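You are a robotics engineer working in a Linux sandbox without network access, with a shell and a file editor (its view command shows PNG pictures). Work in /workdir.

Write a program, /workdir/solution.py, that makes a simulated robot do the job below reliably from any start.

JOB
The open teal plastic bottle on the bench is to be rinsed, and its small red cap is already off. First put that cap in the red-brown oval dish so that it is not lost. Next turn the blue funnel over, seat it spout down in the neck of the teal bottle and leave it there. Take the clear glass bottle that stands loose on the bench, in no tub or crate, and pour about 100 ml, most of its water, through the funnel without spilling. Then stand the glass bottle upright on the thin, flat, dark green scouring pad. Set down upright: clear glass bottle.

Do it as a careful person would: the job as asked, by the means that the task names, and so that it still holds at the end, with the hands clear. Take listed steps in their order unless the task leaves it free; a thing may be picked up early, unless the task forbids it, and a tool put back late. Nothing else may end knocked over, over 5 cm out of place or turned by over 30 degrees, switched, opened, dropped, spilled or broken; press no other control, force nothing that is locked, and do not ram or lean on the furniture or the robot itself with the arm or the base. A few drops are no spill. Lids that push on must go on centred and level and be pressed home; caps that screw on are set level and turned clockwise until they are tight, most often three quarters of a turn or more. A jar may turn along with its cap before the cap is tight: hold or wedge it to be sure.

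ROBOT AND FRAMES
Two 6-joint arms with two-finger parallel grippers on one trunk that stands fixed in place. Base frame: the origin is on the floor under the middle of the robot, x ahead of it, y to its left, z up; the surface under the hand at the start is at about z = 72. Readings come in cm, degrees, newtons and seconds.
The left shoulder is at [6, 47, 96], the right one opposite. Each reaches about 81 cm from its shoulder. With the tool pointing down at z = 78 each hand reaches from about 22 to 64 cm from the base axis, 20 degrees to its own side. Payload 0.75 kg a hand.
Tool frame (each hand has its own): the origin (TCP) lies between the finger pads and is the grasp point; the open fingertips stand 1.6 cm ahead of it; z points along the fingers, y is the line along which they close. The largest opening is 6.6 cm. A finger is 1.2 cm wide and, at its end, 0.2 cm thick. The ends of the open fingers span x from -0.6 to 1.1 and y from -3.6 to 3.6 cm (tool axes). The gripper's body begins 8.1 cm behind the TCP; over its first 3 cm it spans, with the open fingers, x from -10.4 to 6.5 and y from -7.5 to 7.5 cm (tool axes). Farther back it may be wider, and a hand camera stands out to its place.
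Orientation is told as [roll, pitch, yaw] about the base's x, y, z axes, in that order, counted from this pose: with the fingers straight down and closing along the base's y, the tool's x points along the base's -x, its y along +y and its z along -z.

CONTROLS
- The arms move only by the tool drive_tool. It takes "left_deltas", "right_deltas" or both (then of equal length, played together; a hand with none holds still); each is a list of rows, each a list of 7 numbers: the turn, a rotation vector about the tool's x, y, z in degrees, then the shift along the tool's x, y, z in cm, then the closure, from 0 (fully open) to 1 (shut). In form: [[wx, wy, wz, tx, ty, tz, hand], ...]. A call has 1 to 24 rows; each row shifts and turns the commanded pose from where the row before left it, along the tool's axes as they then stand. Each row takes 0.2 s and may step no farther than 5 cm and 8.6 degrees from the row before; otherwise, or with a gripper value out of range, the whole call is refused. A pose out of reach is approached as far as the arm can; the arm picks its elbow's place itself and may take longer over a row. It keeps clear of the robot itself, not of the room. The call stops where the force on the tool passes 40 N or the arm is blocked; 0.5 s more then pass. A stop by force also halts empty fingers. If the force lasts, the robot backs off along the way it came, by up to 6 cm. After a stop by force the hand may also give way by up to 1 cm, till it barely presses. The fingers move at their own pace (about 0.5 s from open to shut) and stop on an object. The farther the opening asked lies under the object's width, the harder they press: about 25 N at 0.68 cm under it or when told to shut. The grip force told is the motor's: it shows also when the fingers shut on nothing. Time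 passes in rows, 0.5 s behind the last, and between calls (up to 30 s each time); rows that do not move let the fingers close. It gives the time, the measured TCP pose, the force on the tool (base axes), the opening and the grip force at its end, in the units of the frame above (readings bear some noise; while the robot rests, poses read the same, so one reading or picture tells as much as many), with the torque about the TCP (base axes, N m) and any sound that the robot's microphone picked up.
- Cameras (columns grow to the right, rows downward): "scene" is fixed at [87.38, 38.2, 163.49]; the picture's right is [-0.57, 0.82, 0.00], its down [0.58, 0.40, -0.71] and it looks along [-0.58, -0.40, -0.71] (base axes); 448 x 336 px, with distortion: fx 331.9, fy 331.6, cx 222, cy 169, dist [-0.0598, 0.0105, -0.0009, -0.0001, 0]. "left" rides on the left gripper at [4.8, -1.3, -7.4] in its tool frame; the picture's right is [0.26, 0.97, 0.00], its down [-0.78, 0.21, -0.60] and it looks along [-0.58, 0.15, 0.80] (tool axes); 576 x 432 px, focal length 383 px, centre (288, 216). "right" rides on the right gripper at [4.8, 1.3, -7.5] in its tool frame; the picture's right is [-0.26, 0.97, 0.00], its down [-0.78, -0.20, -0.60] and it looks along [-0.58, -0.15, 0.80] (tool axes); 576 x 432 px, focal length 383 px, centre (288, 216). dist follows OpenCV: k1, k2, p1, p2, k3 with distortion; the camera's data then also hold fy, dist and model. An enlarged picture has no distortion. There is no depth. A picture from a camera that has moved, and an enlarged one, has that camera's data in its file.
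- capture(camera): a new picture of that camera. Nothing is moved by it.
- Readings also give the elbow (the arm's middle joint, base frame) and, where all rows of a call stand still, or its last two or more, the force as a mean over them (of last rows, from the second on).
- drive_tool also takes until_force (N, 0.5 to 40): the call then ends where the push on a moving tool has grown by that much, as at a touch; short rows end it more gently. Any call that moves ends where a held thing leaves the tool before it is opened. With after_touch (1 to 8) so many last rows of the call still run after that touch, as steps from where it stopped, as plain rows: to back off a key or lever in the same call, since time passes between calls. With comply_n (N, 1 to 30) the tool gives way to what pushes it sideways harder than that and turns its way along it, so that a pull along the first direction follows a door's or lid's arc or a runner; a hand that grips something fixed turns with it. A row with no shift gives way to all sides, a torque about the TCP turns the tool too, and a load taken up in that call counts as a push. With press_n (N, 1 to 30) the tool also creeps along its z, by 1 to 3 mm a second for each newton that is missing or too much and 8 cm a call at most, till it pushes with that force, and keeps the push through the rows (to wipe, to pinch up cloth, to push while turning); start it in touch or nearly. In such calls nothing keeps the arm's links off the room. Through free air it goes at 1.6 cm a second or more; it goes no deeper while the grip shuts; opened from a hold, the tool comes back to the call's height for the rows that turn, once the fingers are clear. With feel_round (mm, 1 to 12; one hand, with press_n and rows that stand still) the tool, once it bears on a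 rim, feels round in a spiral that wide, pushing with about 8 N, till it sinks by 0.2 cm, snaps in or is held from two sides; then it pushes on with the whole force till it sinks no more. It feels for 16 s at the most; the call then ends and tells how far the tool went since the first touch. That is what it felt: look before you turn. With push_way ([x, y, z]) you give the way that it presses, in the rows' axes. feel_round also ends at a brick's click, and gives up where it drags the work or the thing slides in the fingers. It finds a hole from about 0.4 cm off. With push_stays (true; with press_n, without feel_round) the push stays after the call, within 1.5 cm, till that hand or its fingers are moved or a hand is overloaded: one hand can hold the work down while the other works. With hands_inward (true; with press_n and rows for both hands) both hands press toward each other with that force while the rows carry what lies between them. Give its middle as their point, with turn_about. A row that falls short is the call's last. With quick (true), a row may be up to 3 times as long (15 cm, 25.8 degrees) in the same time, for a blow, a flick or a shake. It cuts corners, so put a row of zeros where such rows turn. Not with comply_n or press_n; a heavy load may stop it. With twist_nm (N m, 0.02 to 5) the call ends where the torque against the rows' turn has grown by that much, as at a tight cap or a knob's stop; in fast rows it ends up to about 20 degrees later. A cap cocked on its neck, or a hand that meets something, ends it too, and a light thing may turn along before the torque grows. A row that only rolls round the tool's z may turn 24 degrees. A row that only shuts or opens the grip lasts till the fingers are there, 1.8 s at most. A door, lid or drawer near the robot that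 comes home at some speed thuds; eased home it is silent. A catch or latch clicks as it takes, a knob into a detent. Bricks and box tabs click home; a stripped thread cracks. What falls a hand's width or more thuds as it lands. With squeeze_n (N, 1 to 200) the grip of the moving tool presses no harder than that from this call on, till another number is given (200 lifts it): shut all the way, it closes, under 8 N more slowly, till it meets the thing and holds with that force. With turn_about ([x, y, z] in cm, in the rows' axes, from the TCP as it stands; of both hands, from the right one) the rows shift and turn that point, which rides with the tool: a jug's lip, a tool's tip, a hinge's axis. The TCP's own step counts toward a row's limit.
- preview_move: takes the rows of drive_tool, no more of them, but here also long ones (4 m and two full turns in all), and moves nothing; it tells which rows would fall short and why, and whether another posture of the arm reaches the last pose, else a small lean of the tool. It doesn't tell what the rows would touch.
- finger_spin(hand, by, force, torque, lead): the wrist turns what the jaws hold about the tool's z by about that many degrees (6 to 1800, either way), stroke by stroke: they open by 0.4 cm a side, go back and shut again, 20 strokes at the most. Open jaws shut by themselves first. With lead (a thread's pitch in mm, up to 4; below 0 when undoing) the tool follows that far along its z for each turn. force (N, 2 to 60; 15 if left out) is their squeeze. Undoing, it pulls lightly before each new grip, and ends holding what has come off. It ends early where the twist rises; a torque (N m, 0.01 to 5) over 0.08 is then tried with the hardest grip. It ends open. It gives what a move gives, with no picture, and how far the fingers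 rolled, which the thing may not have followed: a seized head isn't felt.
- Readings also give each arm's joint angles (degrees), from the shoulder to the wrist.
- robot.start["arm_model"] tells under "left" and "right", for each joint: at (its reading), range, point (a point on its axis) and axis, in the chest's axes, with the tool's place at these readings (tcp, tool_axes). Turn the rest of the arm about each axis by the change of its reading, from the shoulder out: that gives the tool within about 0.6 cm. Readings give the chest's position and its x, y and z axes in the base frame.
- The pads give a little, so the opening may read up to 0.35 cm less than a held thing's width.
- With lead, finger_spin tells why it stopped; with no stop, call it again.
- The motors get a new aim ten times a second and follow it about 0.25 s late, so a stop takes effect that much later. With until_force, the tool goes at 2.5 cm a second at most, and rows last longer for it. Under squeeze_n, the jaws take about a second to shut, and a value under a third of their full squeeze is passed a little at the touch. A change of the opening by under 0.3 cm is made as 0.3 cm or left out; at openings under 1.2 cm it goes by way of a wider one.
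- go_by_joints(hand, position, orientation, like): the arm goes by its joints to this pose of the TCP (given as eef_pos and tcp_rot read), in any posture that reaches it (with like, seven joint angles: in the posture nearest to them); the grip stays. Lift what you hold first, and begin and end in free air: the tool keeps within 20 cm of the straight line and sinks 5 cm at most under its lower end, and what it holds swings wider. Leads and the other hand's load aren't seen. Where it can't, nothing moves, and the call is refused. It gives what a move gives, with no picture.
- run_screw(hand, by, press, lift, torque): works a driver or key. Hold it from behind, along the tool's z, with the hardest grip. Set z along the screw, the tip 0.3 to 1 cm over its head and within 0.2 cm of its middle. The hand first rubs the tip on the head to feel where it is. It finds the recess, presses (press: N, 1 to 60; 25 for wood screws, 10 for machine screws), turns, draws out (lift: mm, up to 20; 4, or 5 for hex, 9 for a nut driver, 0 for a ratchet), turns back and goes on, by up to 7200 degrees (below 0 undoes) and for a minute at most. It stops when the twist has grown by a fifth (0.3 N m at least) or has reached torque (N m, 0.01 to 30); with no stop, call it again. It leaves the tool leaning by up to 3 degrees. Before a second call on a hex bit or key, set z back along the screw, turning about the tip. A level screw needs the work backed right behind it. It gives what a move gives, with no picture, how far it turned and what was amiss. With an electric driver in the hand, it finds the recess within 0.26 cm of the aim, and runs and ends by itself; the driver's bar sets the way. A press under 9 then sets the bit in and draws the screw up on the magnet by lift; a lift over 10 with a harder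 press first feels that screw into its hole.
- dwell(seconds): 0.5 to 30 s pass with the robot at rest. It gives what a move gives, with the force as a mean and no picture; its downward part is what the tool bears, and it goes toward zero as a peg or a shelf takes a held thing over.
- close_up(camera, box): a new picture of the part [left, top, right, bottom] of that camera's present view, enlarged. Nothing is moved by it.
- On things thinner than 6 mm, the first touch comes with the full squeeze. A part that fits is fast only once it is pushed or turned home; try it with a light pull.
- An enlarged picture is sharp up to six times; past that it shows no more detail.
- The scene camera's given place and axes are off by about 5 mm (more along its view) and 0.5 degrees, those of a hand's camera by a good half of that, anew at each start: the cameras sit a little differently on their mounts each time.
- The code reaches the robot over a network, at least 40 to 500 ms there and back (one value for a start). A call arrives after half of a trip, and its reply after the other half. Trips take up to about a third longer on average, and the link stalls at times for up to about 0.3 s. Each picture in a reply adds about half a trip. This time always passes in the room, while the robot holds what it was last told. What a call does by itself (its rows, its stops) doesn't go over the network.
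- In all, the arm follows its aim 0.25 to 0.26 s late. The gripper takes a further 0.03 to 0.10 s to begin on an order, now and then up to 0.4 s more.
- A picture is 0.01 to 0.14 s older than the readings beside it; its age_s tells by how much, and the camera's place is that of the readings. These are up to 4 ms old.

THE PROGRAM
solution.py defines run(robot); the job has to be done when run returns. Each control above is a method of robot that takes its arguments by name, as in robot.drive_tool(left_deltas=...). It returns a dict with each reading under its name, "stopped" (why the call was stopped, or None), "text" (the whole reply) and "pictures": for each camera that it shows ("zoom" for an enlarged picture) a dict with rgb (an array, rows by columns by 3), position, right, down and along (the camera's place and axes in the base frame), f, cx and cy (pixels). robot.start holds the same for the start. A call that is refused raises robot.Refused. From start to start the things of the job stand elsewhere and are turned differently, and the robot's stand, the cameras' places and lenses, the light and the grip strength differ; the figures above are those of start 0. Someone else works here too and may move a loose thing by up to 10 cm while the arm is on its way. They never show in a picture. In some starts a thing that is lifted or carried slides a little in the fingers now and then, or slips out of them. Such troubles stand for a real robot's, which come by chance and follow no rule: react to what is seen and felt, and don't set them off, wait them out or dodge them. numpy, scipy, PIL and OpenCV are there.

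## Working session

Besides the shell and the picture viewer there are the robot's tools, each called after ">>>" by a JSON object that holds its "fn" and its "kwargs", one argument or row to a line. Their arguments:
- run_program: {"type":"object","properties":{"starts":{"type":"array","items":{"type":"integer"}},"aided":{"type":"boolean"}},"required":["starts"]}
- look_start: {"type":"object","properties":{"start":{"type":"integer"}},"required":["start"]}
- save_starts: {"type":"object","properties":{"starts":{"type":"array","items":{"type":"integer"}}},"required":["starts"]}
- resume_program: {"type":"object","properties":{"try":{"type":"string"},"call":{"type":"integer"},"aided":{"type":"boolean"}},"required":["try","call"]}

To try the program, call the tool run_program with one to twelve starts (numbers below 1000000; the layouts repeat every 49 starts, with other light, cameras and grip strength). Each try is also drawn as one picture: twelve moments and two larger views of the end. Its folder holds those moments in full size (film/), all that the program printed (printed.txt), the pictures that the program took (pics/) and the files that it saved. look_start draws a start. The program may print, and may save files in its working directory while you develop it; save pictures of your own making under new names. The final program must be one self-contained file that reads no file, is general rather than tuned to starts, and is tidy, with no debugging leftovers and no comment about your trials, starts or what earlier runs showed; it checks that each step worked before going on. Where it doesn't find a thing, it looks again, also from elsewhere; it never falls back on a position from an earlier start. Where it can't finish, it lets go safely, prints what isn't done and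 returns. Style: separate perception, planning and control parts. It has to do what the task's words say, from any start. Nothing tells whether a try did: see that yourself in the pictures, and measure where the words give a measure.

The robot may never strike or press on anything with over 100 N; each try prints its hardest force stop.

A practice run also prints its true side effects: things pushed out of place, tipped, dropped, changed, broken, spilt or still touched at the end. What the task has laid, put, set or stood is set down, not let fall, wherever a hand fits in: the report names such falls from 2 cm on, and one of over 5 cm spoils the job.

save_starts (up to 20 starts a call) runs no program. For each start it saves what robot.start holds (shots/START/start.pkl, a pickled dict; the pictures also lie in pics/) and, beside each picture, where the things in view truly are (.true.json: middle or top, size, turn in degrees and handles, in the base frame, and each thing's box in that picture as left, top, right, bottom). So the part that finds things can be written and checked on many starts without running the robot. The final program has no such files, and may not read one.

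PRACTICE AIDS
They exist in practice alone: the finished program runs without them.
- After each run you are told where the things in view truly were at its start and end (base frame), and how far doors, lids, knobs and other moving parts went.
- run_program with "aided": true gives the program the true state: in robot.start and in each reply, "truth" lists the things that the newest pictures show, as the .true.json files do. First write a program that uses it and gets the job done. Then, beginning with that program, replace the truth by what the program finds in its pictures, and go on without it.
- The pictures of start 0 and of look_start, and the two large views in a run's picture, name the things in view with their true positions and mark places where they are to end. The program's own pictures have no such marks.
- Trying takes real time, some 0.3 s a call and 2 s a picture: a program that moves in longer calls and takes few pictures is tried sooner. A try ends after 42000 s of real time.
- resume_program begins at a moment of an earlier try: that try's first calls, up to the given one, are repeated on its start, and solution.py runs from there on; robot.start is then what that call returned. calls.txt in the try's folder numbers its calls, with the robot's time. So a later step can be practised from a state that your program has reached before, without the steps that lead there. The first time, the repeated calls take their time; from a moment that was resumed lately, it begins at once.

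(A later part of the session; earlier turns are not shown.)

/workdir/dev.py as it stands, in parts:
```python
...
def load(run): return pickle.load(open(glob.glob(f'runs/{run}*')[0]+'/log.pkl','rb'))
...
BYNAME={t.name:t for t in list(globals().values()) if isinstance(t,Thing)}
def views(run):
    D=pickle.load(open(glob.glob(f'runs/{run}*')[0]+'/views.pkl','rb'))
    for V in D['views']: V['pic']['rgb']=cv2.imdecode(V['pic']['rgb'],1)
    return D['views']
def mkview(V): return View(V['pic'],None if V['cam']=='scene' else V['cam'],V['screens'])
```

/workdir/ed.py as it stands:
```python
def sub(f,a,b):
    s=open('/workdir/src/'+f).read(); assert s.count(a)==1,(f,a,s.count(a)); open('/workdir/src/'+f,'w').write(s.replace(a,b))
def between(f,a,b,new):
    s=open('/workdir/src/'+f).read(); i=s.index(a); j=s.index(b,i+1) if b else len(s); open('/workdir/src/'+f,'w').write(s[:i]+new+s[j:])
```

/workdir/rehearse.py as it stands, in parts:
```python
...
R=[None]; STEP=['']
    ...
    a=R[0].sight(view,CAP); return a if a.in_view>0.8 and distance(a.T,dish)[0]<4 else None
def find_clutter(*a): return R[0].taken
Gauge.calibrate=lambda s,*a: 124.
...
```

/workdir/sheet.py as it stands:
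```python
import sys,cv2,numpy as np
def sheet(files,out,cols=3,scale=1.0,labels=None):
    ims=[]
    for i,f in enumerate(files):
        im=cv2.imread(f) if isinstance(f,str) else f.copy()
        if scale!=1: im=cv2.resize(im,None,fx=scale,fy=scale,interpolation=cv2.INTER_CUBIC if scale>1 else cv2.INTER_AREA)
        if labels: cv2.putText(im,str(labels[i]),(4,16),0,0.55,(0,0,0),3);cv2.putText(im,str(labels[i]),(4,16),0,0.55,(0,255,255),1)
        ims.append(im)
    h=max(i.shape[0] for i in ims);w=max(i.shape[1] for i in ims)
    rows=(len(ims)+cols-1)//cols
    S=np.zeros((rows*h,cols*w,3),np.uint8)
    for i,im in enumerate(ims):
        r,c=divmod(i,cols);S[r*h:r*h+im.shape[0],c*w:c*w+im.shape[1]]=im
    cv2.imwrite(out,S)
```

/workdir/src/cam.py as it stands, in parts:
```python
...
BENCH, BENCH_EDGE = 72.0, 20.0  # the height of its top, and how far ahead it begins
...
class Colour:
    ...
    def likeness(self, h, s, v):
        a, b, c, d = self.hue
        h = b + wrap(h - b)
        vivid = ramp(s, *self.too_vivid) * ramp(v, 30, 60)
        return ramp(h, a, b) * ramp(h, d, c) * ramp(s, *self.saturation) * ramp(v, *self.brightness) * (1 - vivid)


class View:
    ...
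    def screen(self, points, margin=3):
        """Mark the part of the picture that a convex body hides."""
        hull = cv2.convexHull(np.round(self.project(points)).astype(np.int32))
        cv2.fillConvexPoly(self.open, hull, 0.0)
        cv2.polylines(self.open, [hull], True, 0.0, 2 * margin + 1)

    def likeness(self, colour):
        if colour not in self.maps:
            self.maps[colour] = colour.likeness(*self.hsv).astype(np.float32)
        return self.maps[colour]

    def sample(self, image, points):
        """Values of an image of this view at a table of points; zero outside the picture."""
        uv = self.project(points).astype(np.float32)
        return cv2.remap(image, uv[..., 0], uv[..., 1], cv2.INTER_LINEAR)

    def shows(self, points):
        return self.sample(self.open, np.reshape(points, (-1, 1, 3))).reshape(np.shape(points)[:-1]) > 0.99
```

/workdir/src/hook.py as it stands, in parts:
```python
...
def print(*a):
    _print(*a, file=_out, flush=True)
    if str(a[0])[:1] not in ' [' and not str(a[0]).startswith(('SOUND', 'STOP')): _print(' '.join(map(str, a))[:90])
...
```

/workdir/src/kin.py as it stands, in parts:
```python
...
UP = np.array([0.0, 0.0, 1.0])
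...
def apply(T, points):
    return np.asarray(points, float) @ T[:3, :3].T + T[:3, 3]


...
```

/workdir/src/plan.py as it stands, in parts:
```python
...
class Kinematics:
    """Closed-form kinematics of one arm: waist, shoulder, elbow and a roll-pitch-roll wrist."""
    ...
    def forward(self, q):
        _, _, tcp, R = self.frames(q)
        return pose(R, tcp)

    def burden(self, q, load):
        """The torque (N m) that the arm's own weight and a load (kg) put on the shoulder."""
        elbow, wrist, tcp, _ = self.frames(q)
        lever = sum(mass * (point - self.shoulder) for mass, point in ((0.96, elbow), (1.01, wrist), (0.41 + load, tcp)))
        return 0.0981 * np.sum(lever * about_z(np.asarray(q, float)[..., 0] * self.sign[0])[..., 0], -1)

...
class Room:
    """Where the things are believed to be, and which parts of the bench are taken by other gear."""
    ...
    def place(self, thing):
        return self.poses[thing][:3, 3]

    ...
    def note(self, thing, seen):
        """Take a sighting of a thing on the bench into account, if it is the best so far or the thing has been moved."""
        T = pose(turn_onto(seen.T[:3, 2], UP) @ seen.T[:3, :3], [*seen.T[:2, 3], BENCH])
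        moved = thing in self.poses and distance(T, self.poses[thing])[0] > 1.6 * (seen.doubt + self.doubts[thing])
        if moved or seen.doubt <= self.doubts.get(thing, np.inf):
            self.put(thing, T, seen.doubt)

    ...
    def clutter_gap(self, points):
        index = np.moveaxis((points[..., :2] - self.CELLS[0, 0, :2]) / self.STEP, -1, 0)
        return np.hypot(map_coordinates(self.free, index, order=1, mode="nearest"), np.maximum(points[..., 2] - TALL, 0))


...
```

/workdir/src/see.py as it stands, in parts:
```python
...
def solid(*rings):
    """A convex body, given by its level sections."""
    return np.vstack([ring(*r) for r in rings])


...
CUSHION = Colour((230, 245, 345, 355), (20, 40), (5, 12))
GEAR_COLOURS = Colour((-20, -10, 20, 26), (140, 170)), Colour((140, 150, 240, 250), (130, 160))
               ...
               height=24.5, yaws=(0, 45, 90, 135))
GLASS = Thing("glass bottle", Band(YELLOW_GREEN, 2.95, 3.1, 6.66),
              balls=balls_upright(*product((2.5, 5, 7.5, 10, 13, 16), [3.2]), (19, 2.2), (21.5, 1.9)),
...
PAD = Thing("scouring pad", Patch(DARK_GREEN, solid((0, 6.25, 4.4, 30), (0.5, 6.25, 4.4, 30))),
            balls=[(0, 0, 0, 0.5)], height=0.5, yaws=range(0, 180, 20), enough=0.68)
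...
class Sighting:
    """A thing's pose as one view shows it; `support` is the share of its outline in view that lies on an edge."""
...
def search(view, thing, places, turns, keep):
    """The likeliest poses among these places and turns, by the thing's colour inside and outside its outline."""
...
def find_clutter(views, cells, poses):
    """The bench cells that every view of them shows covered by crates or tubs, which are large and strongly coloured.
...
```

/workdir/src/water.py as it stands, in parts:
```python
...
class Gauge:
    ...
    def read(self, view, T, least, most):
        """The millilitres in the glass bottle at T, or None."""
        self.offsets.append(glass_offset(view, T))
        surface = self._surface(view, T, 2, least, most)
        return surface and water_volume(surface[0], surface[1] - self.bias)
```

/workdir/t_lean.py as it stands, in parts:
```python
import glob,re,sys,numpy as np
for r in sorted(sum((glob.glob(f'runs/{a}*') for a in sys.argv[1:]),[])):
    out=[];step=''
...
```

```bash
cd /workdir && awk '/seat_funnel/{f=1} /\] pour/{exit} f' runs/046_start310/trace.txt | cut -c1-170 | grep -v "spot\|  plan" | head -130
```

```text
[74s c46] seat_funnel
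[79s c47] pick left funnel
[79s c47] inspect left funnel
[91s c50] close_in left funnel   
  v17 c52 left track funnel: [53.27 20.6  71.71] ax [0.03 0.02 1.  ] sup 1.00 vis 0.32 
[93s c53] inspect left funnel
[105s c56] close_in left funnel   
  v19 c58 left track funnel: [53.59 20.36 71.69] ax [0.02 0.03 1.  ] sup 0.96 vis 0.30 
  v20 c61 left track funnel: [53.64 20.66 71.53] ax [0.01 0.01 1.  ] sup 1.00 vis 0.42 
  v21 c64 left track funnel: [53.69 20.94 71.58] ax [0.01 0.   1.  ] sup 1.00 vis 0.47 
  v22 c66 left track funnel: [53.83 21.14 71.62] ax [ 0.02 -0.01  1.  ] sup 0.98 vis 0.49 
  v23 c76 in hand funnel: height 8.66 slide 0.09 gap 1.51
[124s c76] line_up left funnel 
  v24 c80 in hand funnel: height 8.76 slide 0.04 gap 1.51
  v25 c82 right track funnel: [ 52.49   4.   115.15] ax [-0.04 -0.03 -1.  ] sup 0.89 vis 1.00 
  v25 c82 right track teal bottle: [50.75  2.68 70.17] ax [-0.01 -0.    1.  ] sup 1.00 vis 0.26 
  v26 c83 scene track funnel: [ 53.06   1.7  115.75] ax [-0.02 -0.05 -1.  ] sup 0.78 vis 1.00 
  v26 c83 scene track teal bottle: [51.68  0.05 69.41] ax [ 0. -0.  1.] sup 0.58 vis 0.67 
  OFFSET funnel -> teal bottle [-0.81 -0.47 -8.73] expected [ 0.09  0.06 -7.69]
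  v27 c86 right track funnel: [ 51.81   3.49 109.92] ax [-0.05 -0.03 -1.  ] sup 0.80 vis 1.00 
  v27 c86 right track teal bottle: [50.32  2.18 70.17] ax [0.01 0.02 1.  ] sup 1.00 vis 0.26 
  v28 c87 scene track funnel: [ 52.4    1.05 110.29] ax [-0.03 -0.05 -1.  ] sup 0.84 vis 1.00 
  v28 c87 scene track teal bottle: [51.71  1.82 65.99] ax [-0.  0.  1.] sup 0.51 vis 0.62 
  OFFSET funnel -> teal bottle [ 1.11  1.82 -5.32] expected [-0.02  0.01 -3.41]
  v29 c93 right track funnel: [ 52.46   5.34 108.91] ax [-0.03 -0.04 -1.  ] sup 0.80 vis 1.00 
  v29 c93 right track teal bottle: [51.78  3.19 69.52] ax [-0.01  0.03  1.  ] sup 1.00 vis 0.31 
  v30 c94 scene track funnel: [ 53.15   3.24 109.44] ax [-0.01 -0.05 -1.  ] sup 0.85 vis 1.00 
  v30 c94 scene track teal bottle: NONE
  OFFSET funnel -> teal bottle [-0.45 -0.91 -2.44] expected [-0.02  0.01 -4.14]
  v31 c100 right track funnel: [ 51.61   3.91 109.48] ax [ 0.  0. -1.] sup 0.78 vis 1.00 
  v31 c100 right track teal bottle: [51.03  2.69 69.77] ax [-0.    0.01  1.  ] sup 1.00 vis 0.29 
  v32 c101 scene track funnel: [ 52.29   1.74 109.94] ax [ 0.03 -0.01 -1.  ] sup 0.81 vis 1.00 
  v32 c101 scene track teal bottle: NONE
  OFFSET funnel -> teal bottle [-0.65 -0.93 -2.72] expected [-0.    0.14 -2.93]
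  v33 c103 right track funnel: [ 51.04   3.12 110.21] ax [-0.   -0.01 -1.  ] sup 0.76 vis 1.00 
  v33 c103 right track teal bottle: [50.24  2.05 70.22] ax [0.01 0.02 1.  ] sup 1.00 vis 0.27 
  v34 c104 scene track funnel: [ 51.63   0.81 110.62] ax [ 0.03 -0.02 -1.  ] sup 0.79 vis 1.00 
  v34 c104 scene track teal bottle: [51.79  3.14 67.46] ax [-0.  0.  1.] sup 0.47 vis 0.61 
  OFFSET funnel -> teal bottle [ 1.18  1.76 -5.33] expected [ 0.04  0.01 -3.45]
  v35 c108 right track funnel: [ 52.33   5.13 108.28] ax [-0.01 -0.02 -1.  ] sup 0.80 vis 1.00 
  v35 c108 right track teal bottle: [51.52  3.19 69.35] ax [-0.    0.01  1.  ] sup 1.00 vis 0.29 
  v36 c109 scene track funnel: [ 52.99   2.74 108.67] ax [ 0.01 -0.04 -1.  ] sup 0.84 vis 1.00 
  v36 c109 scene track teal bottle: NONE
  OFFSET funnel -> teal bottle [-0.68 -1.53 -1.94] expected [-0.04  0.01 -3.5 ]
  v37 c112 right track funnel: [ 51.5    3.26 109.95] ax [ 0.01 -0.   -1.  ] sup 0.81 vis 1.00 
  v37 c112 right track teal bottle: [50.98  2.17 70.04] ax [0.02 0.01 1.  ] sup 1.00 vis 0.29 
  v38 c113 scene track funnel: [ 52.11   0.93 110.33] ax [ 0.03 -0.02 -1.  ] sup 0.81 vis 1.00 
  v38 c113 scene track teal bottle: [51.75  1.45 63.26] ax [ 0. -0.  1.] sup 0.47 vis 0.57 
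  OFFSET funnel -> teal bottle [ 1.93  2.07 -5.97] expected [-0.03  0.01 -3.5 ]
Trying again: the funnel's spout is not over the neck.
[164s c113] seat_funnel
  v39 c115 in hand funnel: height 8.80 slide 0.43 gap 1.48
[168s c115] line_up left funnel 
  v40 c117 in hand funnel: height 9.23 slide -0.32 gap 1.48
  v41 c119 right track funnel: [ 54.43   5.44 110.77] ax [-0.03  0.01 -1.  ] sup 0.82 vis 1.00 
  v41 c119 right track teal bottle: [52.78  3.31 69.82] ax [-0.05 -0.01  1.  ] sup 1.00 vis 0.36 
  v42 c120 scene track funnel: [ 54.83   3.57 111.24] ax [-0.04 -0.03 -1.  ] sup 0.87 vis 1.00 
  v42 c120 scene track teal bottle: [51.74  2.   71.21] ax [ 0. -0.  1.] sup 0.46 vis 0.98 
  OFFSET funnel -> teal bottle [-2.57 -2.37 -3.96] expected [ 0.24  0.03 -6.72]
  v43 c123 right track funnel: [ 52.11   2.99 110.26] ax [-0.06 -0.01 -1.  ] sup 0.75 vis 1.00 
  v43 c123 right track teal bottle: [51.    2.03 70.15] ax [0.01 0.03 1.  ] sup 1.00 vis 0.33 
  v44 c124 scene track funnel: [ 52.22   0.61 110.44] ax [-0.05 -0.04 -1.  ] sup 0.85 vis 1.00 
  v44 c124 scene track teal bottle: [51.73  1.53 67.64] ax [ 0. -0.  1.] sup 0.46 vis 0.67 
  OFFSET funnel -> teal bottle [ 1.12  1.55 -4.58] expected [ 0.01  0.04 -3.48]
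[182s c126] set_down left 
  v45 c128 in hand funnel: height 8.91 slide 0.28 gap 1.48
  v46 c131 in hand funnel: height 9.20 slide -0.19 gap 1.48
STOP 132 stopped in row 6 (left hand): the force on the tool changed by as much as w ('left', [53.75, 20.83, 88.79], [-2.8, -0.3, -4.3], [13.2, 37.5, 0.0, 110.4, -54.3, -
  OFFPATH left [ 13.  35. 110. -55. -62.  28.] -> [[13.0, 36.0, 111.0, -55.0, -63.0, 26.0], [13.0, 38.0, 110.0, -54.0, -64.0, 25.0], [13.0, 40.0, 110.0, -54.0, -65.0, 24.
STOP 133 stopped in row 4 (left hand): the force on the tool changed by as much as w ('left', [53.86, 20.81, 88.81], [1.4, -0.3, 0.1], [13.2, 37.8, 0.0, 110.2, -54.1, -63
  OFFPATH left [ 13.  38. 110. -54. -64.  27.] -> [[13.0, 39.0, 110.0, -54.0, -65.0, 25.0], [13.0, 41.0, 110.0, -53.0, -65.0, 24.0], [13.0, 42.0, 109.0, -53.0, -66.0, 23.
[200s c133] let_go left    
Trying again: the teal bottle has been touched.
[206s c137] seat_funnel
[214s c139] pick left funnel
[214s c139] inspect left funnel
[225s c142] close_in left funnel   
  v48 c144 left track funnel: [54.95 17.68 71.27] ax [0.01 0.   1.  ] sup 0.92 vis 0.26 
[227s c145] inspect left funnel
[238s c148] close_in left funnel   
  v50 c150 left track funnel: [55.01 17.53 71.33] ax [0.01 0.01 1.  ] sup 0.83 vis 0.26 
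  v51 c153 left track funnel: [55.6  17.22 71.5 ] ax [ 0.01 -0.    1.  ] sup 0.95 vis 0.43 
  v52 c156 left track funnel: [55.88 17.44 71.5 ] ax [ 0.02 -0.01  1.  ] sup 0.88 vis 0.47 
  v53 c158 left track funnel: [56.03 17.59 71.57] ax [ 0.02 -0.02  1.  ] sup 1.00 vis 0.49 
  v54 c167 in hand funnel: height 8.65 slide 0.29 gap 1.51
[255s c167] line_up left funnel 
  v55 c170 in hand funnel: height 8.94 slide -0.08 gap 1.51
  v56 c172 right track funnel: [ 52.98   4.84 112.1 ] ax [-0.04 -0.01 -1.  ] sup 0.84 vis 1.00 
  v56 c172 right track teal bottle: [50.81  2.37 70.33] ax [-0.01  0.01  1.  ] sup 1.00 vis 0.35 
  v57 c173 scene track funnel: [ 53.22   2.63 112.65] ax [-0.03 -0.03 -1.  ] sup 0.78 vis 1.00 
  v57 c173 scene track teal bottle: [51.73  0.5  69.08] ax [0. 0. 1.] sup 0.52 vis 0.80 
  OFFSET funnel -> teal bottle [-0.85 -1.17 -5.82] expected [-0.07 -0.27 -6.82]
  v58 c179 right track funnel: [ 51.98   3.53 109.82] ax [-0.05 -0.02 -1.  ] sup 0.76 vis 1.00 
  v58 c179 right track teal bottle: [50.7   2.12 70.14] ax [0.01 0.03 1.  ] sup 1.00 vis 0.36 
  v59 c180 scene track funnel: [ 52.27   1.37 110.27] ax [-0.03 -0.04 -1.  ] sup 0.79 vis 1.00 
  v59 c180 scene track teal bottle: [51.72  0.49 69.6 ] ax [ 0. -0.  1.] sup 0.52 vis 0.78 
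  OFFSET funnel -> teal bottle [ 0.05 -0.03 -3.13] expected [ 0.15  0.16 -3.57]
  SINK left 2.02
Trying again: the funnel's spout has not gone into the neck.
[290s c188] seat_funnel
  v60 c190 in hand funnel: height 8.86 slide 0.32 gap 1.51
[294s c190] line_up left funnel 
  v61 c192 in hand funnel: height 9.18 slide -0.28 gap 1.51
  v62 c194 right track funnel: [ 51.72   3.74 114.2 ] ax [-0.03 -0.01 -1.  ] sup 0.88 vis 1.00 
  v62 c194 right track teal bottle: [51.01  2.35 69.75] ax [0.   0.03 1.  ] sup 1.00 vis 0.33 
  v63 c195 scene track funnel: [ 52.08   1.51 114.92] ax [-0.01 -0.02 -1.  ] sup 0.67 vis 1.00 
  v63 c195 scene track teal bottle: [51.74  1.55 70.87] ax [ 0. -0.  1.] sup 0.67 vis 0.69 
  OFFSET funnel -> teal bottle [-0.24 -0.37 -7.52] expected [-0.11 -0.17 -7.7 ]
  v64 c198 right track funnel: [ 51.53   3.37 110.29] ax [-0.03 -0.   -1.  ] sup 0.76 vis 1.00 
  v64 c198 right track teal bottle: [50.57  2.19 70.11] ax [0.01 0.02 1.  ] sup 1.00 vis 0.34 
  v65 c199 scene track funnel: [ 51.9    1.19 110.91] ax [ 0.   -0.01 -1.  ] sup 0.79 vis 1.00 
  v65 c199 scene track teal bottle: [51.74  1.97 71.47] ax [-0. -0.  1.] sup 0.52 vis 0.75 
  OFFSET funnel -> teal bottle [-0.22 -0.36 -3.41] expected [ 0.01 -0.06 -3.48]
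  v66 c201 right track funnel: [ 51.48   2.87 113.66] ax [ 0.    0.06 -1.  ] sup 0.92 vis 1.00 
  v66 c201 right track teal bottle: [51.25  3.58 73.63] ax [0.01 0.   1.  ] sup 0.98 vis 0.47 
  v67 c202 scene track funnel: [ 51.88   1.27 110.79] ax [-0.   -0.01 -1.  ] sup 0.80 vis 1.00 
  v67 c202 scene track teal bottle: [51.74  2.49 71.69] ax [0. 0. 1.] sup 0.53 vis 0.74 
  v64 c198 right track funnel: [ 51.53   3.37 110.29] ax [-0.03 -0.   -1.  ] sup 0.76 vis 1.00 
  v64 c198 right track teal bottle: [50.6   2.06 70.16] ax [0.   0.02 1.  ] sup 1.00 vis 0.32 
  v65 c199 scene track funnel: [ 51.9    1.19 110.91] ax [ 0.   -0.01 -1.  ] sup 0.79 vis 1.00 
  v65 c199 scene track teal bottle: [51.74  1.89 71.4 ] ax [ 0. -0.  1.] sup 0.52 vis 0.75 
  OFFSET funnel -> teal bottle [-0.18 -0.27 -3.19] expected [-0.22 -0.36 -3.41]
  v68 c204 right track funnel: [ 51.52   3.29 110.  ] ax [-0.03  0.   -1.  ] sup 0.75 vis 1.00 
  v68 c204 right track teal bottle: [50.33  2.25 70.29] ax [0.01 0.01 1.  ] sup 1.00 vis 0.40 
  v69 c205 scene track funnel: [ 51.88   1.18 110.6 ] ax [-0.01 -0.01 -1.  ] sup 0.81 vis 1.00 
  v69 c205 scene track teal bottle: [51.75  2.21 71.45] ax [-0.  0.  1.] sup 0.49 vis 0.73 
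  v66 c201 right track funnel: [ 51.48   2.87 113.66] ax [ 0.    0.06 -1.  ] sup 0.92 vis 1.00 
  v66 c201 right track teal bottle: [51.22  3.56 73.66] ax [ 0.01 -0.    1.  ] sup 0.98 vis 0.47 
  v67 c202 scene track funnel: [ 51.88   1.27 110.79] ax [-0.   -0.01 -1.  ] sup 0.80 vis 1.00 
  v67 c202 scene track teal bottle: [51.74  1.98 71.3 ] ax [0. 0. 1.] sup 0.52 vis 0.74 
```

```bash
cd /workdir && cat > t_311.py <<'E'
from dev import *
D=pickle.load(open('runs/046_start311/views.pkl','rb'))
S=pickle.load(open('shots/0/start.pkl','rb'))
kin=Kinematics(S['arm_model']['right'],np.array(S['chest position']))
room=Room(); room.free=D['free']
a=np.array([1,44,88,-97,-69,51.]); b=np.array([0,-11,78,0,112,0.])
for s in np.linspace(0,0.5,11):
    q=a+(b-a)*s; T=kin.forward(q); print(q.round(),T[:3,3],T[:3,2],room.clutter_gap(T[None,:3,3]),kin.burden(q,0).round(1))
for e in D['extra']:
    if 220<=e[0]<=234: print(e)
f=D['free']; 
for i in range(25,42): print(i*2,''.join('#' if f[i,j]==0 else '.' for j in range(10,60)))
E
python t_311.py; grep -n "^2[23][0-9]" runs/046_start311/calls.txt | cut -c1-200 | sed -n 8,14p
for r in runs/04[3-6]*; do echo -n "$(awk '/stand_glass/{f=1} f&&/let_go/{g=1} g&&/OFFSET/{print; exit}' $r/trace.txt | sed -E 's/.*expected \[ *[^ ]+ +[^ ]+ +([^ ]+) *\].*/\1/') "; done
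```

```text
[  1.  44.  88. -97. -69.  51.] [ 56.87 -27.6   86.88] [ 0.17  0.93 -0.32] [17.13] 9.1
[  1.  41.  88. -92. -60.  48.] [ 60.73 -28.81  89.08] [ 0.36  0.87 -0.34] [13.27] 9.2
[  1.  38.  87. -87. -51.  46.] [ 64.17 -30.6   91.62] [ 0.52  0.78 -0.34] [9.83] 9.3
[  1.  36.  86. -82. -42.  43.] [ 67.03 -32.88  94.39] [ 0.67  0.67 -0.32] [7.15] 9.3
[  1.  33.  86. -78. -33.  41.] [ 69.21 -35.54  97.26] [ 0.78  0.54 -0.31] [5.99] 9.3
[  1.  30.  86. -73. -24.  38.] [ 70.65 -38.46 100.08] [ 0.87  0.4  -0.29] [6.92] 9.2
[  1.  27.  85. -68. -15.  36.] [ 71.35 -41.5  102.74] [ 0.93  0.25 -0.28] [7.55] 9.1
[  1.  25.  84. -63.  -6.  33.] [ 71.3  -44.5  105.14] [ 0.95  0.1  -0.29] [9.32] 8.9
[  1.  22.  84. -58.   3.  31.] [ 70.58 -47.32 107.21] [ 0.95 -0.04 -0.31] [10.51] 8.7
[  1.  19.  84. -53.  12.  28.] [ 69.24 -49.84 108.92] [ 0.93 -0.16 -0.34] [8.12] 8.4
[  0.  16.  83. -48.  22.  26.] [ 67.37 -51.94 110.26] [ 0.88 -0.27 -0.39] [5.74] 8.1
(220, 'right', [10.8, 55.4, 0.0, 77.6, -90.3, -61.7, 50.0], [3.4, 0.6, 0.0], [-0.38, -0.03, -0.13], "stopped in row 4 (right hand): the force on the tool changed by as much as was asked; the commanded pose now lies on the row's line, as far along as the tool got", 6, 5.28)
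(221, 'right', [10.8, 55.4, 0.0, 77.7, -90.0, -61.7, 49.9], [4.1, 1.4, -0.5], [-0.2, -0.03, -0.15], None, 4, 6.59)
(222, 'right', [7.9, 53.8, 0.0, 80.9, -90.8, -63.4, 47.9], [16.5, 4.7, -10.3], [-0.17, -0.01, -0.32], None, 6, 6.59)
(223, 'right', [5.0, 53.4, 0.0, 82.6, -92.4, -66.0, 46.5], [16.7, 2.6, -11.7], [-0.17, -0.02, -0.36], None, 5, 6.59)
(224, 'right', [2.0, 52.0, 0.0, 85.5, -94.0, -67.9, 44.8], [15.6, 1.6, -10.8], [-0.19, 0.02, -0.37], None, 5, 6.59)
(225, 'right', [0.7, 51.8, 0.0, 85.9, -94.9, -68.6, 44.4], [14.8, 2.0, -10.0], [-0.17, -0.04, -0.34], None, 2, 6.59)
(228, 'left', [17.2, -6.8, 0.0, 72.5, 2.6, 100.9, -4.0], [13.5, -5.4, 10.5], [-0.2, -0.23, 0.0], None, 24, 6.56)
(229, 'left', [-1.2, -10.2, 0.0, 78.3, 0.9, 112.0, -1.6], [13.1, -0.9, 9.3], [-0.09, -0.34, -0.09], None, 5, 6.56)
(230, 'right', [1.0, 39.2, 0.0, 88.5, -88.0, -49.5, 44.1], [-13.8, -4.4, 3.6], [-0.05, -0.34, -0.68], 'stopped in row 9 (right hand): the force on the tool passed its limit at 49 N (the readings are from after the stop); the commanded pose is now the measured one', 24, 6.3)
(231, 'right', [1.0, 39.2, 0.0, 88.5, -88.0, -49.7, 44.5], [-11.8, -4.5, 3.3], [-0.05, -0.36, -0.34], None, 1, 6.34)
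(232, 'right', [-1.6, 36.1, 0.0, 91.8, -88.4, -51.0, 44.1], [16.8, 1.5, -7.5], [-0.09, 0.06, -0.36], None, 6, 6.59)
(233, 'right', [-4.1, 33.0, 0.0, 96.0, -89.6, -54.0, 42.4], [16.7, 0.8, -8.1], [-0.12, 0.03, -0.41], None, 5, 6.59)
(234, 'right', [-7.1, 29.9, 0.0, 98.9, -92.3, -56.1, 43.2], [14.9, 0.5, -6.4], [-0.13, -0.01, -0.34], None, 5, 6.59)
50 ..####............................................
52 ..#####...........................................
54 ..#####...........................................
56 .######...........................................
58 #######...........................................
60 ########..........................................
62 ########..........................................
64 ########..........................................
66 #######...........................................
68 #####.............................................
70 ######............................................
72 ######............................................
74 ######.............###########....................
76 ######............#################...............
78 ######..........######################............
80 #####...........######################............
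82 #####..........###########################........
227:227 403.9 s close_up
228:228 409.8 s drive_tool
229:229 411.5 s drive_tool
230:230 414.1 s drive_tool
231:231 415.2 s drive_tool
232:232 417.1 s drive_tool
233:233 418.9 s drive_tool
 -0.89 -0.87 -0.55 -0.84 -1.46 0.74 -1.34 -1.78 -0.85 -1.02 -0.12 -1.46 -1.36 -0.88 -0.62 -0.43 -1.11 -1.57 -1.3 -1.05 -1.24 -0.93 -0.69 -0.38 -0.29 -1.25 0.79 -1.61 -1.53 -1.93 -0.17 -0.45 -0.44 -0.94 -1.39 -0.32 -0.21 -1.24 -1.11 1.39 -1.24 -0.94 -0.9 
```

View /workdir/runs/046_start311/film.png

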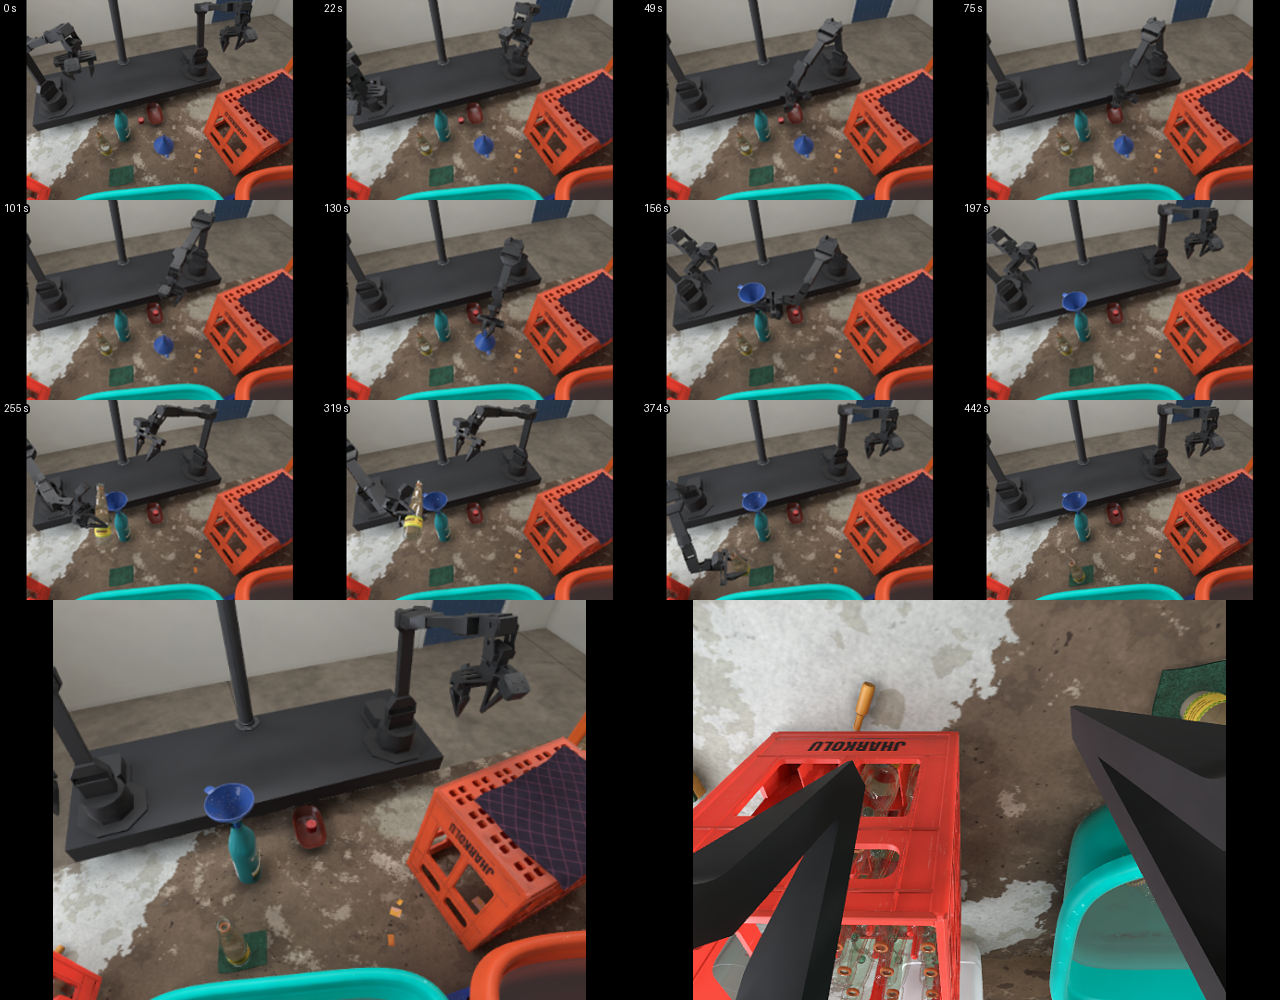

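```bash
cd /workdir && cat t_map.py; cat > tmp/e10.py <<'E'
from ed import *
between('see.py','def find_clutter(',None,'''def find_clutter(views, cells, poses):
    """The bench cells that every view of them shows covered by crates or tubs, which are large and strongly coloured.

    Tubs flare, so the cells are also tested at the height of a rim, whose edge the scene camera sees from behind.
    `poses` are those of the job's things, which do not count."""
    points = np.vstack([cells, cells + 19 * UP])
    seen, bare = np.zeros(points.shape[:2], bool), np.zeros(points.shape[:2], bool)
    for view in views:
        for thing, T in poses.items():
            view.screen(apply(T, np.vstack(thing.patch.bodies or [solid((0, 3), (thing.height, 2))])), 8 if view.hand else 3)
        gear = np.zeros_like(view.open)
        for colour in GEAR_COLOURS:
            vivid = cv2.morphologyEx(np.uint8(view.likeness(colour) * view.open > 0.5), cv2.MORPH_OPEN, np.ones((3, 3), np.uint8))
            for contour in cv2.findContours(vivid, cv2.RETR_EXTERNAL, cv2.CHAIN_APPROX_SIMPLE)[0]:
                if cv2.contourArea(cv2.convexHull(contour)) > (0.06 * view.f) ** 2:
                    cv2.fillConvexPoly(gear, cv2.convexHull(contour), 1.0)
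        shown, covered = view.shows(points), view.sample(gear, points) > 0.5
        seen |= shown & covered & ((points[..., 2] == BENCH) | (view.hand is None))
        bare |= shown & ~covered & (view.sample(cv2.blur(view.likeness(CUSHION), (9, 9)), points) < 0.2)
    taken = np.logical_or(*np.split(seen & ~bare, 2)) & (cells[..., 0] > BENCH_EDGE)
    for T in poses.values():
        taken &= np.linalg.norm(cells - T[:3, 3], axis=-1) > 10
    taken = cv2.morphologyEx(np.uint8(taken), cv2.MORPH_OPEN, np.ones((3, 3), np.uint8))
    _, blobs = cv2.connectedComponents(taken)
    return taken * (np.bincount(blobs.ravel()) > 25)[blobs]
''')
E
PYTHONPATH=. python tmp/e10.py
```

```text
from dev import *
import glob
tiles=[]
for run in sys.argv[1:]:
    D=pickle.load(open(f'runs/{run}/views.pkl','rb')); f=D['free']
    im=np.full(f.shape+(3,),255,np.uint8); im[f==0]=(200,60,40); im=cv2.resize(im,None,fx=4,fy=4,interpolation=0)
    px=lambda x,y:(int((y+90)*2+2),int(x*2+2))
    for t in D['views'][7]['truth'] or []: cv2.circle(im,px(*t['centre'][:2]),4,(0,0,0),-1)
    for y in (47,-47): cv2.circle(im,px(6,y),6,(0,0,255),1)
    for x in range(0,110,20): cv2.line(im,px(x,-90),px(x,90),(200,200,200))
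    for y in range(-80,90,20): cv2.line(im,px(0,y),px(110,y),(200,200,200))
    im=np.ascontiguousarray(im[::-1,::-1]); cv2.putText(im,run,(2,12),0,0.4,(0,0,0)); tiles.append(im)
while len(tiles)%4: tiles.append(0*tiles[0])
cv2.imwrite('tmp/a.png',np.vstack([np.hstack(tiles[i:i+4]) for i in range(0,len(tiles),4)])[...,::-1])
```

```bash
cd /workdir && cat > t_map2.py <<'E'
from dev import *
tiles=[]
for run in sorted(sum([glob.glob(f'runs/{a}*') for a in sys.argv[1:]],[])):
    D=pickle.load(open(f'{run}/views.pkl','rb')); f=D['free']; VV=D['views'][3:8]; room=Room(); vs=[]
    for V in VV:
        V['pic']['rgb']=cv2.imdecode(V['pic']['rgb'],1); v=mkview(V); vs.append(v)
        for kind,name,T,sup,_ in V['seen']:
            if T is not None: room.note(BYNAME[name],Sighting(T,v,sup,1.0))
    new=find_clutter(vs,Room.CELLS,room.poses)
    im=np.full(f.shape+(3,),255,np.uint8); im[new>0]=(250,180,60); im[f==0]=(200,60,40); im=cv2.resize(im,None,fx=3,fy=3,interpolation=0)
    px=lambda x,y:(int((y+90)*1.5+1),int(x*1.5+1))
    for t,T in room.poses.items(): cv2.circle(im,px(*T[:2,3]),3,(0,150,0) if t is PAD else (0,0,0),-1)
    p=room.place(PAD)[:2]
    for poly in ([(6.5,91.9),(-17.2,100),(-27.4,66.6),(-3.7,58.5)],[(-5,-35.5),(-14,-75),(20,-80),(25,-41)],[(12,-26),(12,28),(50,28),(50,-26)]):
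        cv2.polylines(im,[np.array([px(*(p+a)) for a in poly])],True,(0,0,255))
    im=np.ascontiguousarray(im[::-1,::-1]); cv2.putText(im,run[5:],(2,160),0,0.4,(0,0,0)); tiles.append(im)
while len(tiles)%4: tiles.append(0*tiles[0])
cv2.imwrite('tmp/a.png',np.vstack([np.hstack(tiles[i:i+4]) for i in range(0,len(tiles),4)])[...,::-1])
E
python t_map2.py 045 046
```

```text
(no output)
```

View /workdir/tmp/a.png

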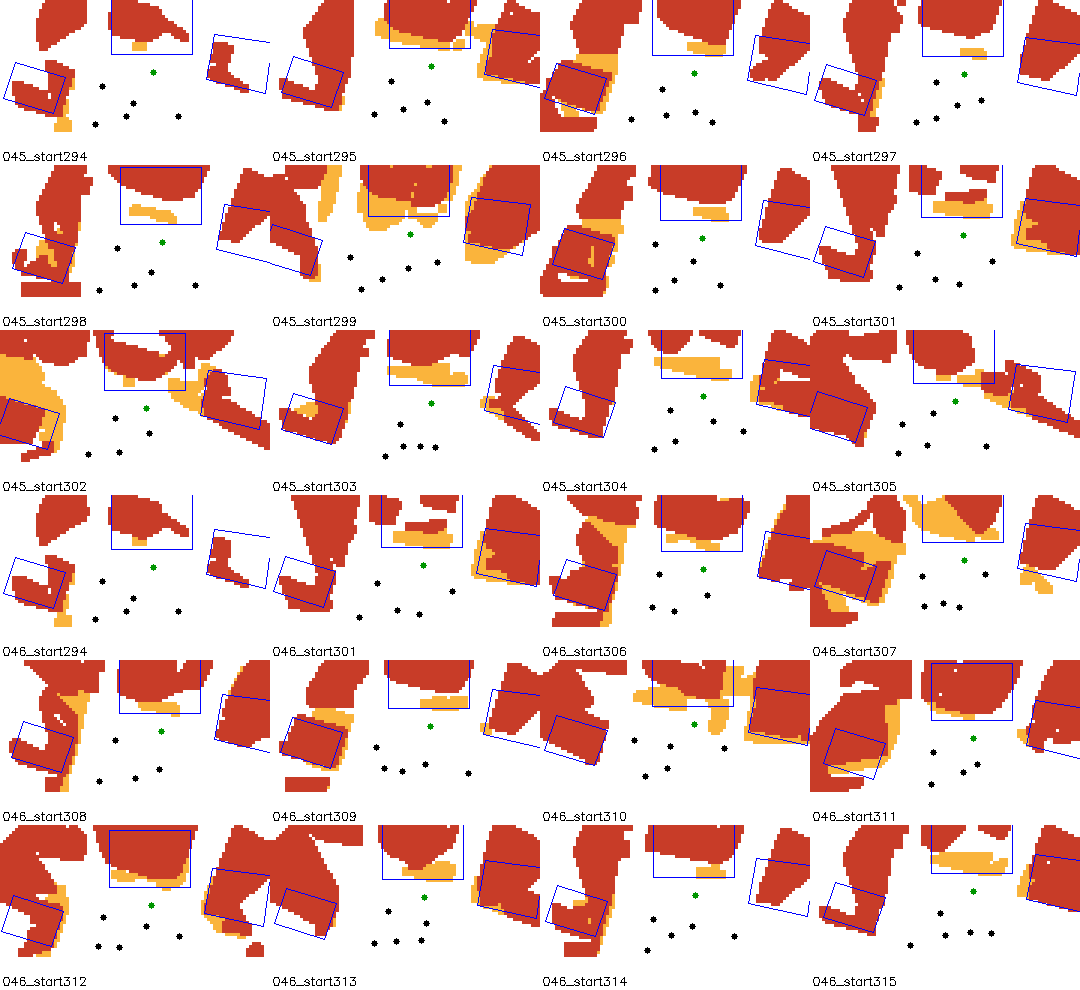

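```bash
cd /workdir && cp old/v9/see.py src/see.py && cat > tmp/e10.py <<'E'
from ed import *
sub('see.py','''    `poses` are those of the job's things, which do not count."""''','''    `poses` are those of the job's things, which do not count. Rims overhang, so all well beyond these things counts as covered."""''')
sub('see.py','''    return taken * (np.bincount(blobs.ravel()) > 25)[blobs]
''','''    return taken * (np.bincount(blobs.ravel()) > 25)[blobs] | (cells[..., 0] > max(T[0, 3] for T in poses.values()) + 10)
''')
E
PYTHONPATH=. python tmp/e10.py; python - <<'E'
s=open('/workdir/rehearse.py').read()
s=s.replace("def find_clutter(*a): return R[0].taken","def find_clutter(views,cells,poses): return R[0].taken|(cells[...,0]>max(T[0,3] for T in poses.values())+10)")
open('/workdir/rehearse.py','w').write(s)
E
cat > t_sc.py <<'E'
import glob,re,sys,numpy as np
rows=[]
for r in sorted(sum((glob.glob(f'runs/{a}*') for a in sys.argv[1:]),[])):
    ref=None
    for l in open(r+'/trace.txt'):
        m=re.search(r'scene (spot|track) teal bottle: \[(.*?)\] ax .* sup ([\d.]+) vis ([\d.]+)',l)
        if m:
            p=np.array(m[2].split(),float)
            if m[1]=='spot': ref=p
            elif ref is not None:
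                d=p-ref; ray=ref+[0,0,12]-np.array([87,38,163]); ray/=np.linalg.norm(ray); rows.append((float(m[3]),float(m[4]),np.linalg.norm(d-ray*(d@ray)),abs(d[2])))
rows=np.array(rows)
for a,b in ((.45,.55),(.55,.6),(.6,.65),(.65,.7),(.7,.8),(.8,1.01)):
    k=rows[(rows[:,0]>=a)&(rows[:,0]<b)]; print(a,b,len(k),'across',np.percentile(k[:,2],[50,80,95]).round(1),'dz',np.percentile(k[:,3],[50,80,95]).round(1))
E
python t_sc.py 043 044 045 046
```

```text
0.45 0.55 21 across [1.2 2.7 4.9] dz [2.2 5.8 8.5]
0.55 0.6 2 across [1.2 1.5 1.7] dz [2.1 2.2 2.3]
0.6 0.65 11 across [0.3 0.5 1.3] dz [1.1 1.6 2.3]
0.65 0.7 22 across [0.2 0.5 1.1] dz [0.7 1.5 2.4]
0.7 0.8 103 across [0.3 0.4 0.8] dz [0.2 1.1 1.8]
0.8 1.01 95 across [0.3 0.5 0.7] dz [0.2 0.5 1.2]
```

```bash
cd /workdir && cat > t_fall.py <<'E'
from dev import *
S=pickle.load(open('shots/0/start.pkl','rb'))
kin={s:Kinematics(S['arm_model'][s],np.array(S['chest position'])) for s in ('left','right')}
import re
for run in sorted(sum([glob.glob(f'runs/{a}*') for a in sys.argv[1:]],[])):
    try: D=pickle.load(open(run+'/views.pkl','rb'))
    except Exception: continue
    tr=open(run+'/trace.txt').read()
    if 'stand_glass' not in tr: continue
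    m=re.search(r'\[\d+s c(\d+)\] let_go (\w+)',tr[tr.index('stand_glass'):]); c=int(m[1]); side=m[2]
    VV=[V for V in D['views'] if V['cam'] not in('scene',side) and any(s[1]=='glass bottle' and s[2] is not None for s in V['seen'])]
    a=[V for V in VV if V['call']<=c][-1]; b=[V for V in VV if V['call']>c]
    if not b: continue
    b=b[0]
    if np.abs(a['T']-b['T']).max()>0.3: print(run,'observer moved'); continue
    g=lambda V:[s for s in V['seen'] if s[1]=='glass bottle'][0]
    z=lambda n:kin[side].forward(np.array([e for e in D['extra'] if e[0]<=n and e[1]==side][-1][2])[Kinematics.JOINTS])[2,3]
    L=[e for e in D['extra'] if a['call']<e[0]<=c and e[1]==side]
    d=apply(g(a)[2],5*UP)-apply(g(b)[2],5*UP)
    print(run[5:],f"seen descent {d[2]:.1f} tcp descent {z(a['call'])-z(c):.1f} fall {d[2]-z(a['call'])+z(c):.1f}  side {np.hypot(*d[:2]):.1f} sup {g(a)[3]:.2f} {g(b)[3]:.2f} stops",sum(bool(e[5]) for e in L))
E
python t_fall.py 043 044 045 046; grep -A12 "set_down" runs/04[3-6]*/trace.txt | grep STOP | sed -E 's/runs.(.*).trace.txt-STOP ([0-9]+).*\(.(left|right)., (\[[^]]*\]).*/\1 \2 \3 \4/'
```

```text
043_start277 seen descent 3.1 tcp descent 3.2 fall -0.2  side 0.4 sup 0.71 0.87 stops 2
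043_start278 seen descent 5.5 tcp descent 4.5 fall 1.0  side 0.6 sup 0.82 0.93 stops 2
043_start279 seen descent 4.6 tcp descent 2.5 fall 2.1  side 2.3 sup 0.84 0.96 stops 2
043_start280 seen descent 2.7 tcp descent 2.7 fall 0.1  side 0.5 sup 0.72 0.95 stops 0
043_start281 seen descent 5.2 tcp descent 3.6 fall 1.7  side 1.0 sup 0.84 0.88 stops 2
043_start282 seen descent 3.7 tcp descent 3.4 fall 0.3  side 1.4 sup 0.82 0.93 stops 0
043_start283 seen descent 4.9 tcp descent 3.4 fall 1.5  side 0.7 sup 0.67 0.96 stops 2
043_start284 seen descent 4.1 tcp descent 0.5 fall 3.6  side 2.3 sup 0.89 0.97 stops 1
043_start286 seen descent 3.4 tcp descent 3.4 fall 0.0  side 0.6 sup 0.76 0.92 stops 2
043_start287 seen descent 3.4 tcp descent 2.8 fall 0.6  side 0.6 sup 0.89 0.96 stops 2
043_start288 seen descent 3.8 tcp descent 3.7 fall 0.1  side 0.2 sup 0.99 0.97 stops 0
044_start276 seen descent 3.1 tcp descent 3.2 fall -0.2  side 1.3 sup 0.80 0.76 stops 2
044_start285 seen descent 3.5 tcp descent 3.2 fall 0.3  side 1.1 sup 0.79 0.93 stops 2
044_start286 seen descent 3.0 tcp descent 2.9 fall 0.1  side 0.4 sup 0.70 0.88 stops 2
044_start288 seen descent 4.0 tcp descent 3.5 fall 0.6  side 0.6 sup 0.94 0.94 stops 2
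044_start291 seen descent 4.2 tcp descent 3.4 fall 0.8  side 1.0 sup 0.94 0.94 stops 2
044_start292 seen descent 4.1 tcp descent 2.3 fall 1.8  side 0.5 sup 0.90 0.91 stops 2
044_start293 seen descent 4.5 tcp descent 3.6 fall 0.9  side 0.9 sup 0.82 0.92 stops 2
045_start294 seen descent 2.7 tcp descent 2.3 fall 0.4  side 1.6 sup 0.87 0.96 stops 2
045_start295 seen descent 2.7 tcp descent 2.1 fall 0.6  side 1.1 sup 0.79 0.97 stops 2
045_start296 seen descent 5.7 tcp descent 4.1 fall 1.6  side 0.0 sup 0.80 0.89 stops 2
045_start297 seen descent 2.8 tcp descent 3.4 fall -0.6  side 1.2 sup 0.57 0.88 stops 0
045_start298 seen descent 3.0 tcp descent 3.4 fall -0.5  side 1.0 sup 0.78 0.94 stops 0
045_start299 seen descent 4.0 tcp descent 4.1 fall -0.1  side 0.6 sup 0.89 0.92 stops 0
045_start300 seen descent 4.7 tcp descent 3.3 fall 1.4  side 0.8 sup 0.96 0.96 stops 2
runs/045_start301 observer moved
045_start302 seen descent 3.7 tcp descent 2.4 fall 1.3  side 0.8 sup 0.94 0.82 stops 2
045_start303 seen descent 4.3 tcp descent 2.7 fall 1.6  side 0.6 sup 0.88 0.96 stops 2
045_start304 seen descent 3.1 tcp descent 2.4 fall 0.7  side 1.6 sup 0.52 0.49 stops 0
045_start305 seen descent 4.2 tcp descent 4.1 fall 0.2  side 0.0 sup 0.84 0.96 stops 0
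046_start294 seen descent 2.4 tcp descent 2.7 fall -0.3  side 1.5 sup 0.71 0.98 stops 0
046_start301 seen descent 3.5 tcp descent 3.2 fall 0.3  side 0.8 sup 0.88 0.88 stops 0
046_start306 seen descent 3.5 tcp descent 3.5 fall -0.0  side 0.4 sup 0.84 0.98 stops 2
046_start307 seen descent 3.7 tcp descent 3.1 fall 0.6  side 0.8 sup 0.89 0.96 stops 2
046_start308 seen descent 4.0 tcp descent 3.9 fall 0.1  side 0.1 sup 0.72 0.88 stops 1
046_start309 seen descent 3.9 tcp descent 3.9 fall -0.1  side 0.5 sup 0.81 0.91 stops 0
046_start310 seen descent 4.9 tcp descent 3.4 fall 1.6  side 0.4 sup 0.61 0.64 stops 2
046_start311 seen descent 3.2 tcp descent 3.1 fall 0.1  side 0.5 sup 0.86 0.90 stops 2
046_start312 seen descent 3.6 tcp descent 4.0 fall -0.3  side 3.8 sup 0.68 0.88 stops 2
046_start313 seen descent 4.9 tcp descent 3.8 fall 1.2  side 0.5 sup 0.91 0.97 stops 2
046_start314 seen descent 3.9 tcp descent 3.3 fall 0.6  side 0.3 sup 0.81 0.97 stops 2
046_start315 seen descent 3.7 tcp descent 3.3 fall 0.4  side 0.2 sup 0.65 0.97 stops 2
043_start276 226 left [56.66, 12.64, 94.55]
043_start286 148 right [41.94, -33.56, 86.59]
043_start286 149 right [41.82, -33.56, 85.92]
043_start286 150 right [41.91, -33.6, 85.72]
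043_start288 145 right [40.95, -28.12, 89.6]
043_start288 146 right [41.07, -28.06, 89.62]
044_start285 77 left [44.16, 0.03, 88.18]
044_start285 78 left [44.26, -0.54, 84.14]
044_start285 79 left [44.31, -0.71, 85.12]
044_start288 127 right [46.76, 10.75, 80.81]
044_start288 128 right [46.71, 10.73, 80.85]
044_start288 229 right [40.78, -27.8, 87.46]
044_start288 230 right [40.67, -27.71, 87.26]
044_start292 91 left [51.66, 19.85, 80.99]
044_start292 92 left [51.68, 19.82, 81.0]
045_start294 226 left [53.17, 21.4, 89.16]
045_start294 227 left [53.25, 21.34, 89.53]
045_start294 326 right [30.35, -31.8, 85.81]
045_start294 327 right [30.35, -31.53, 85.81]
045_start294 356 right [32.04, -29.37, 86.6]
045_start294 357 right [31.97, -29.41, 86.42]
046_start306 99 left [51.89, 0.19, 86.81]
046_start306 100 left [51.96, 0.12, 86.98]
046_start306 140 right [50.49, -4.82, 88.75]
046_start306 141 right [50.55, -4.93, 88.56]
046_start310 132 left [53.75, 20.83, 88.79]
046_start310 133 left [53.86, 20.81, 88.81]
```

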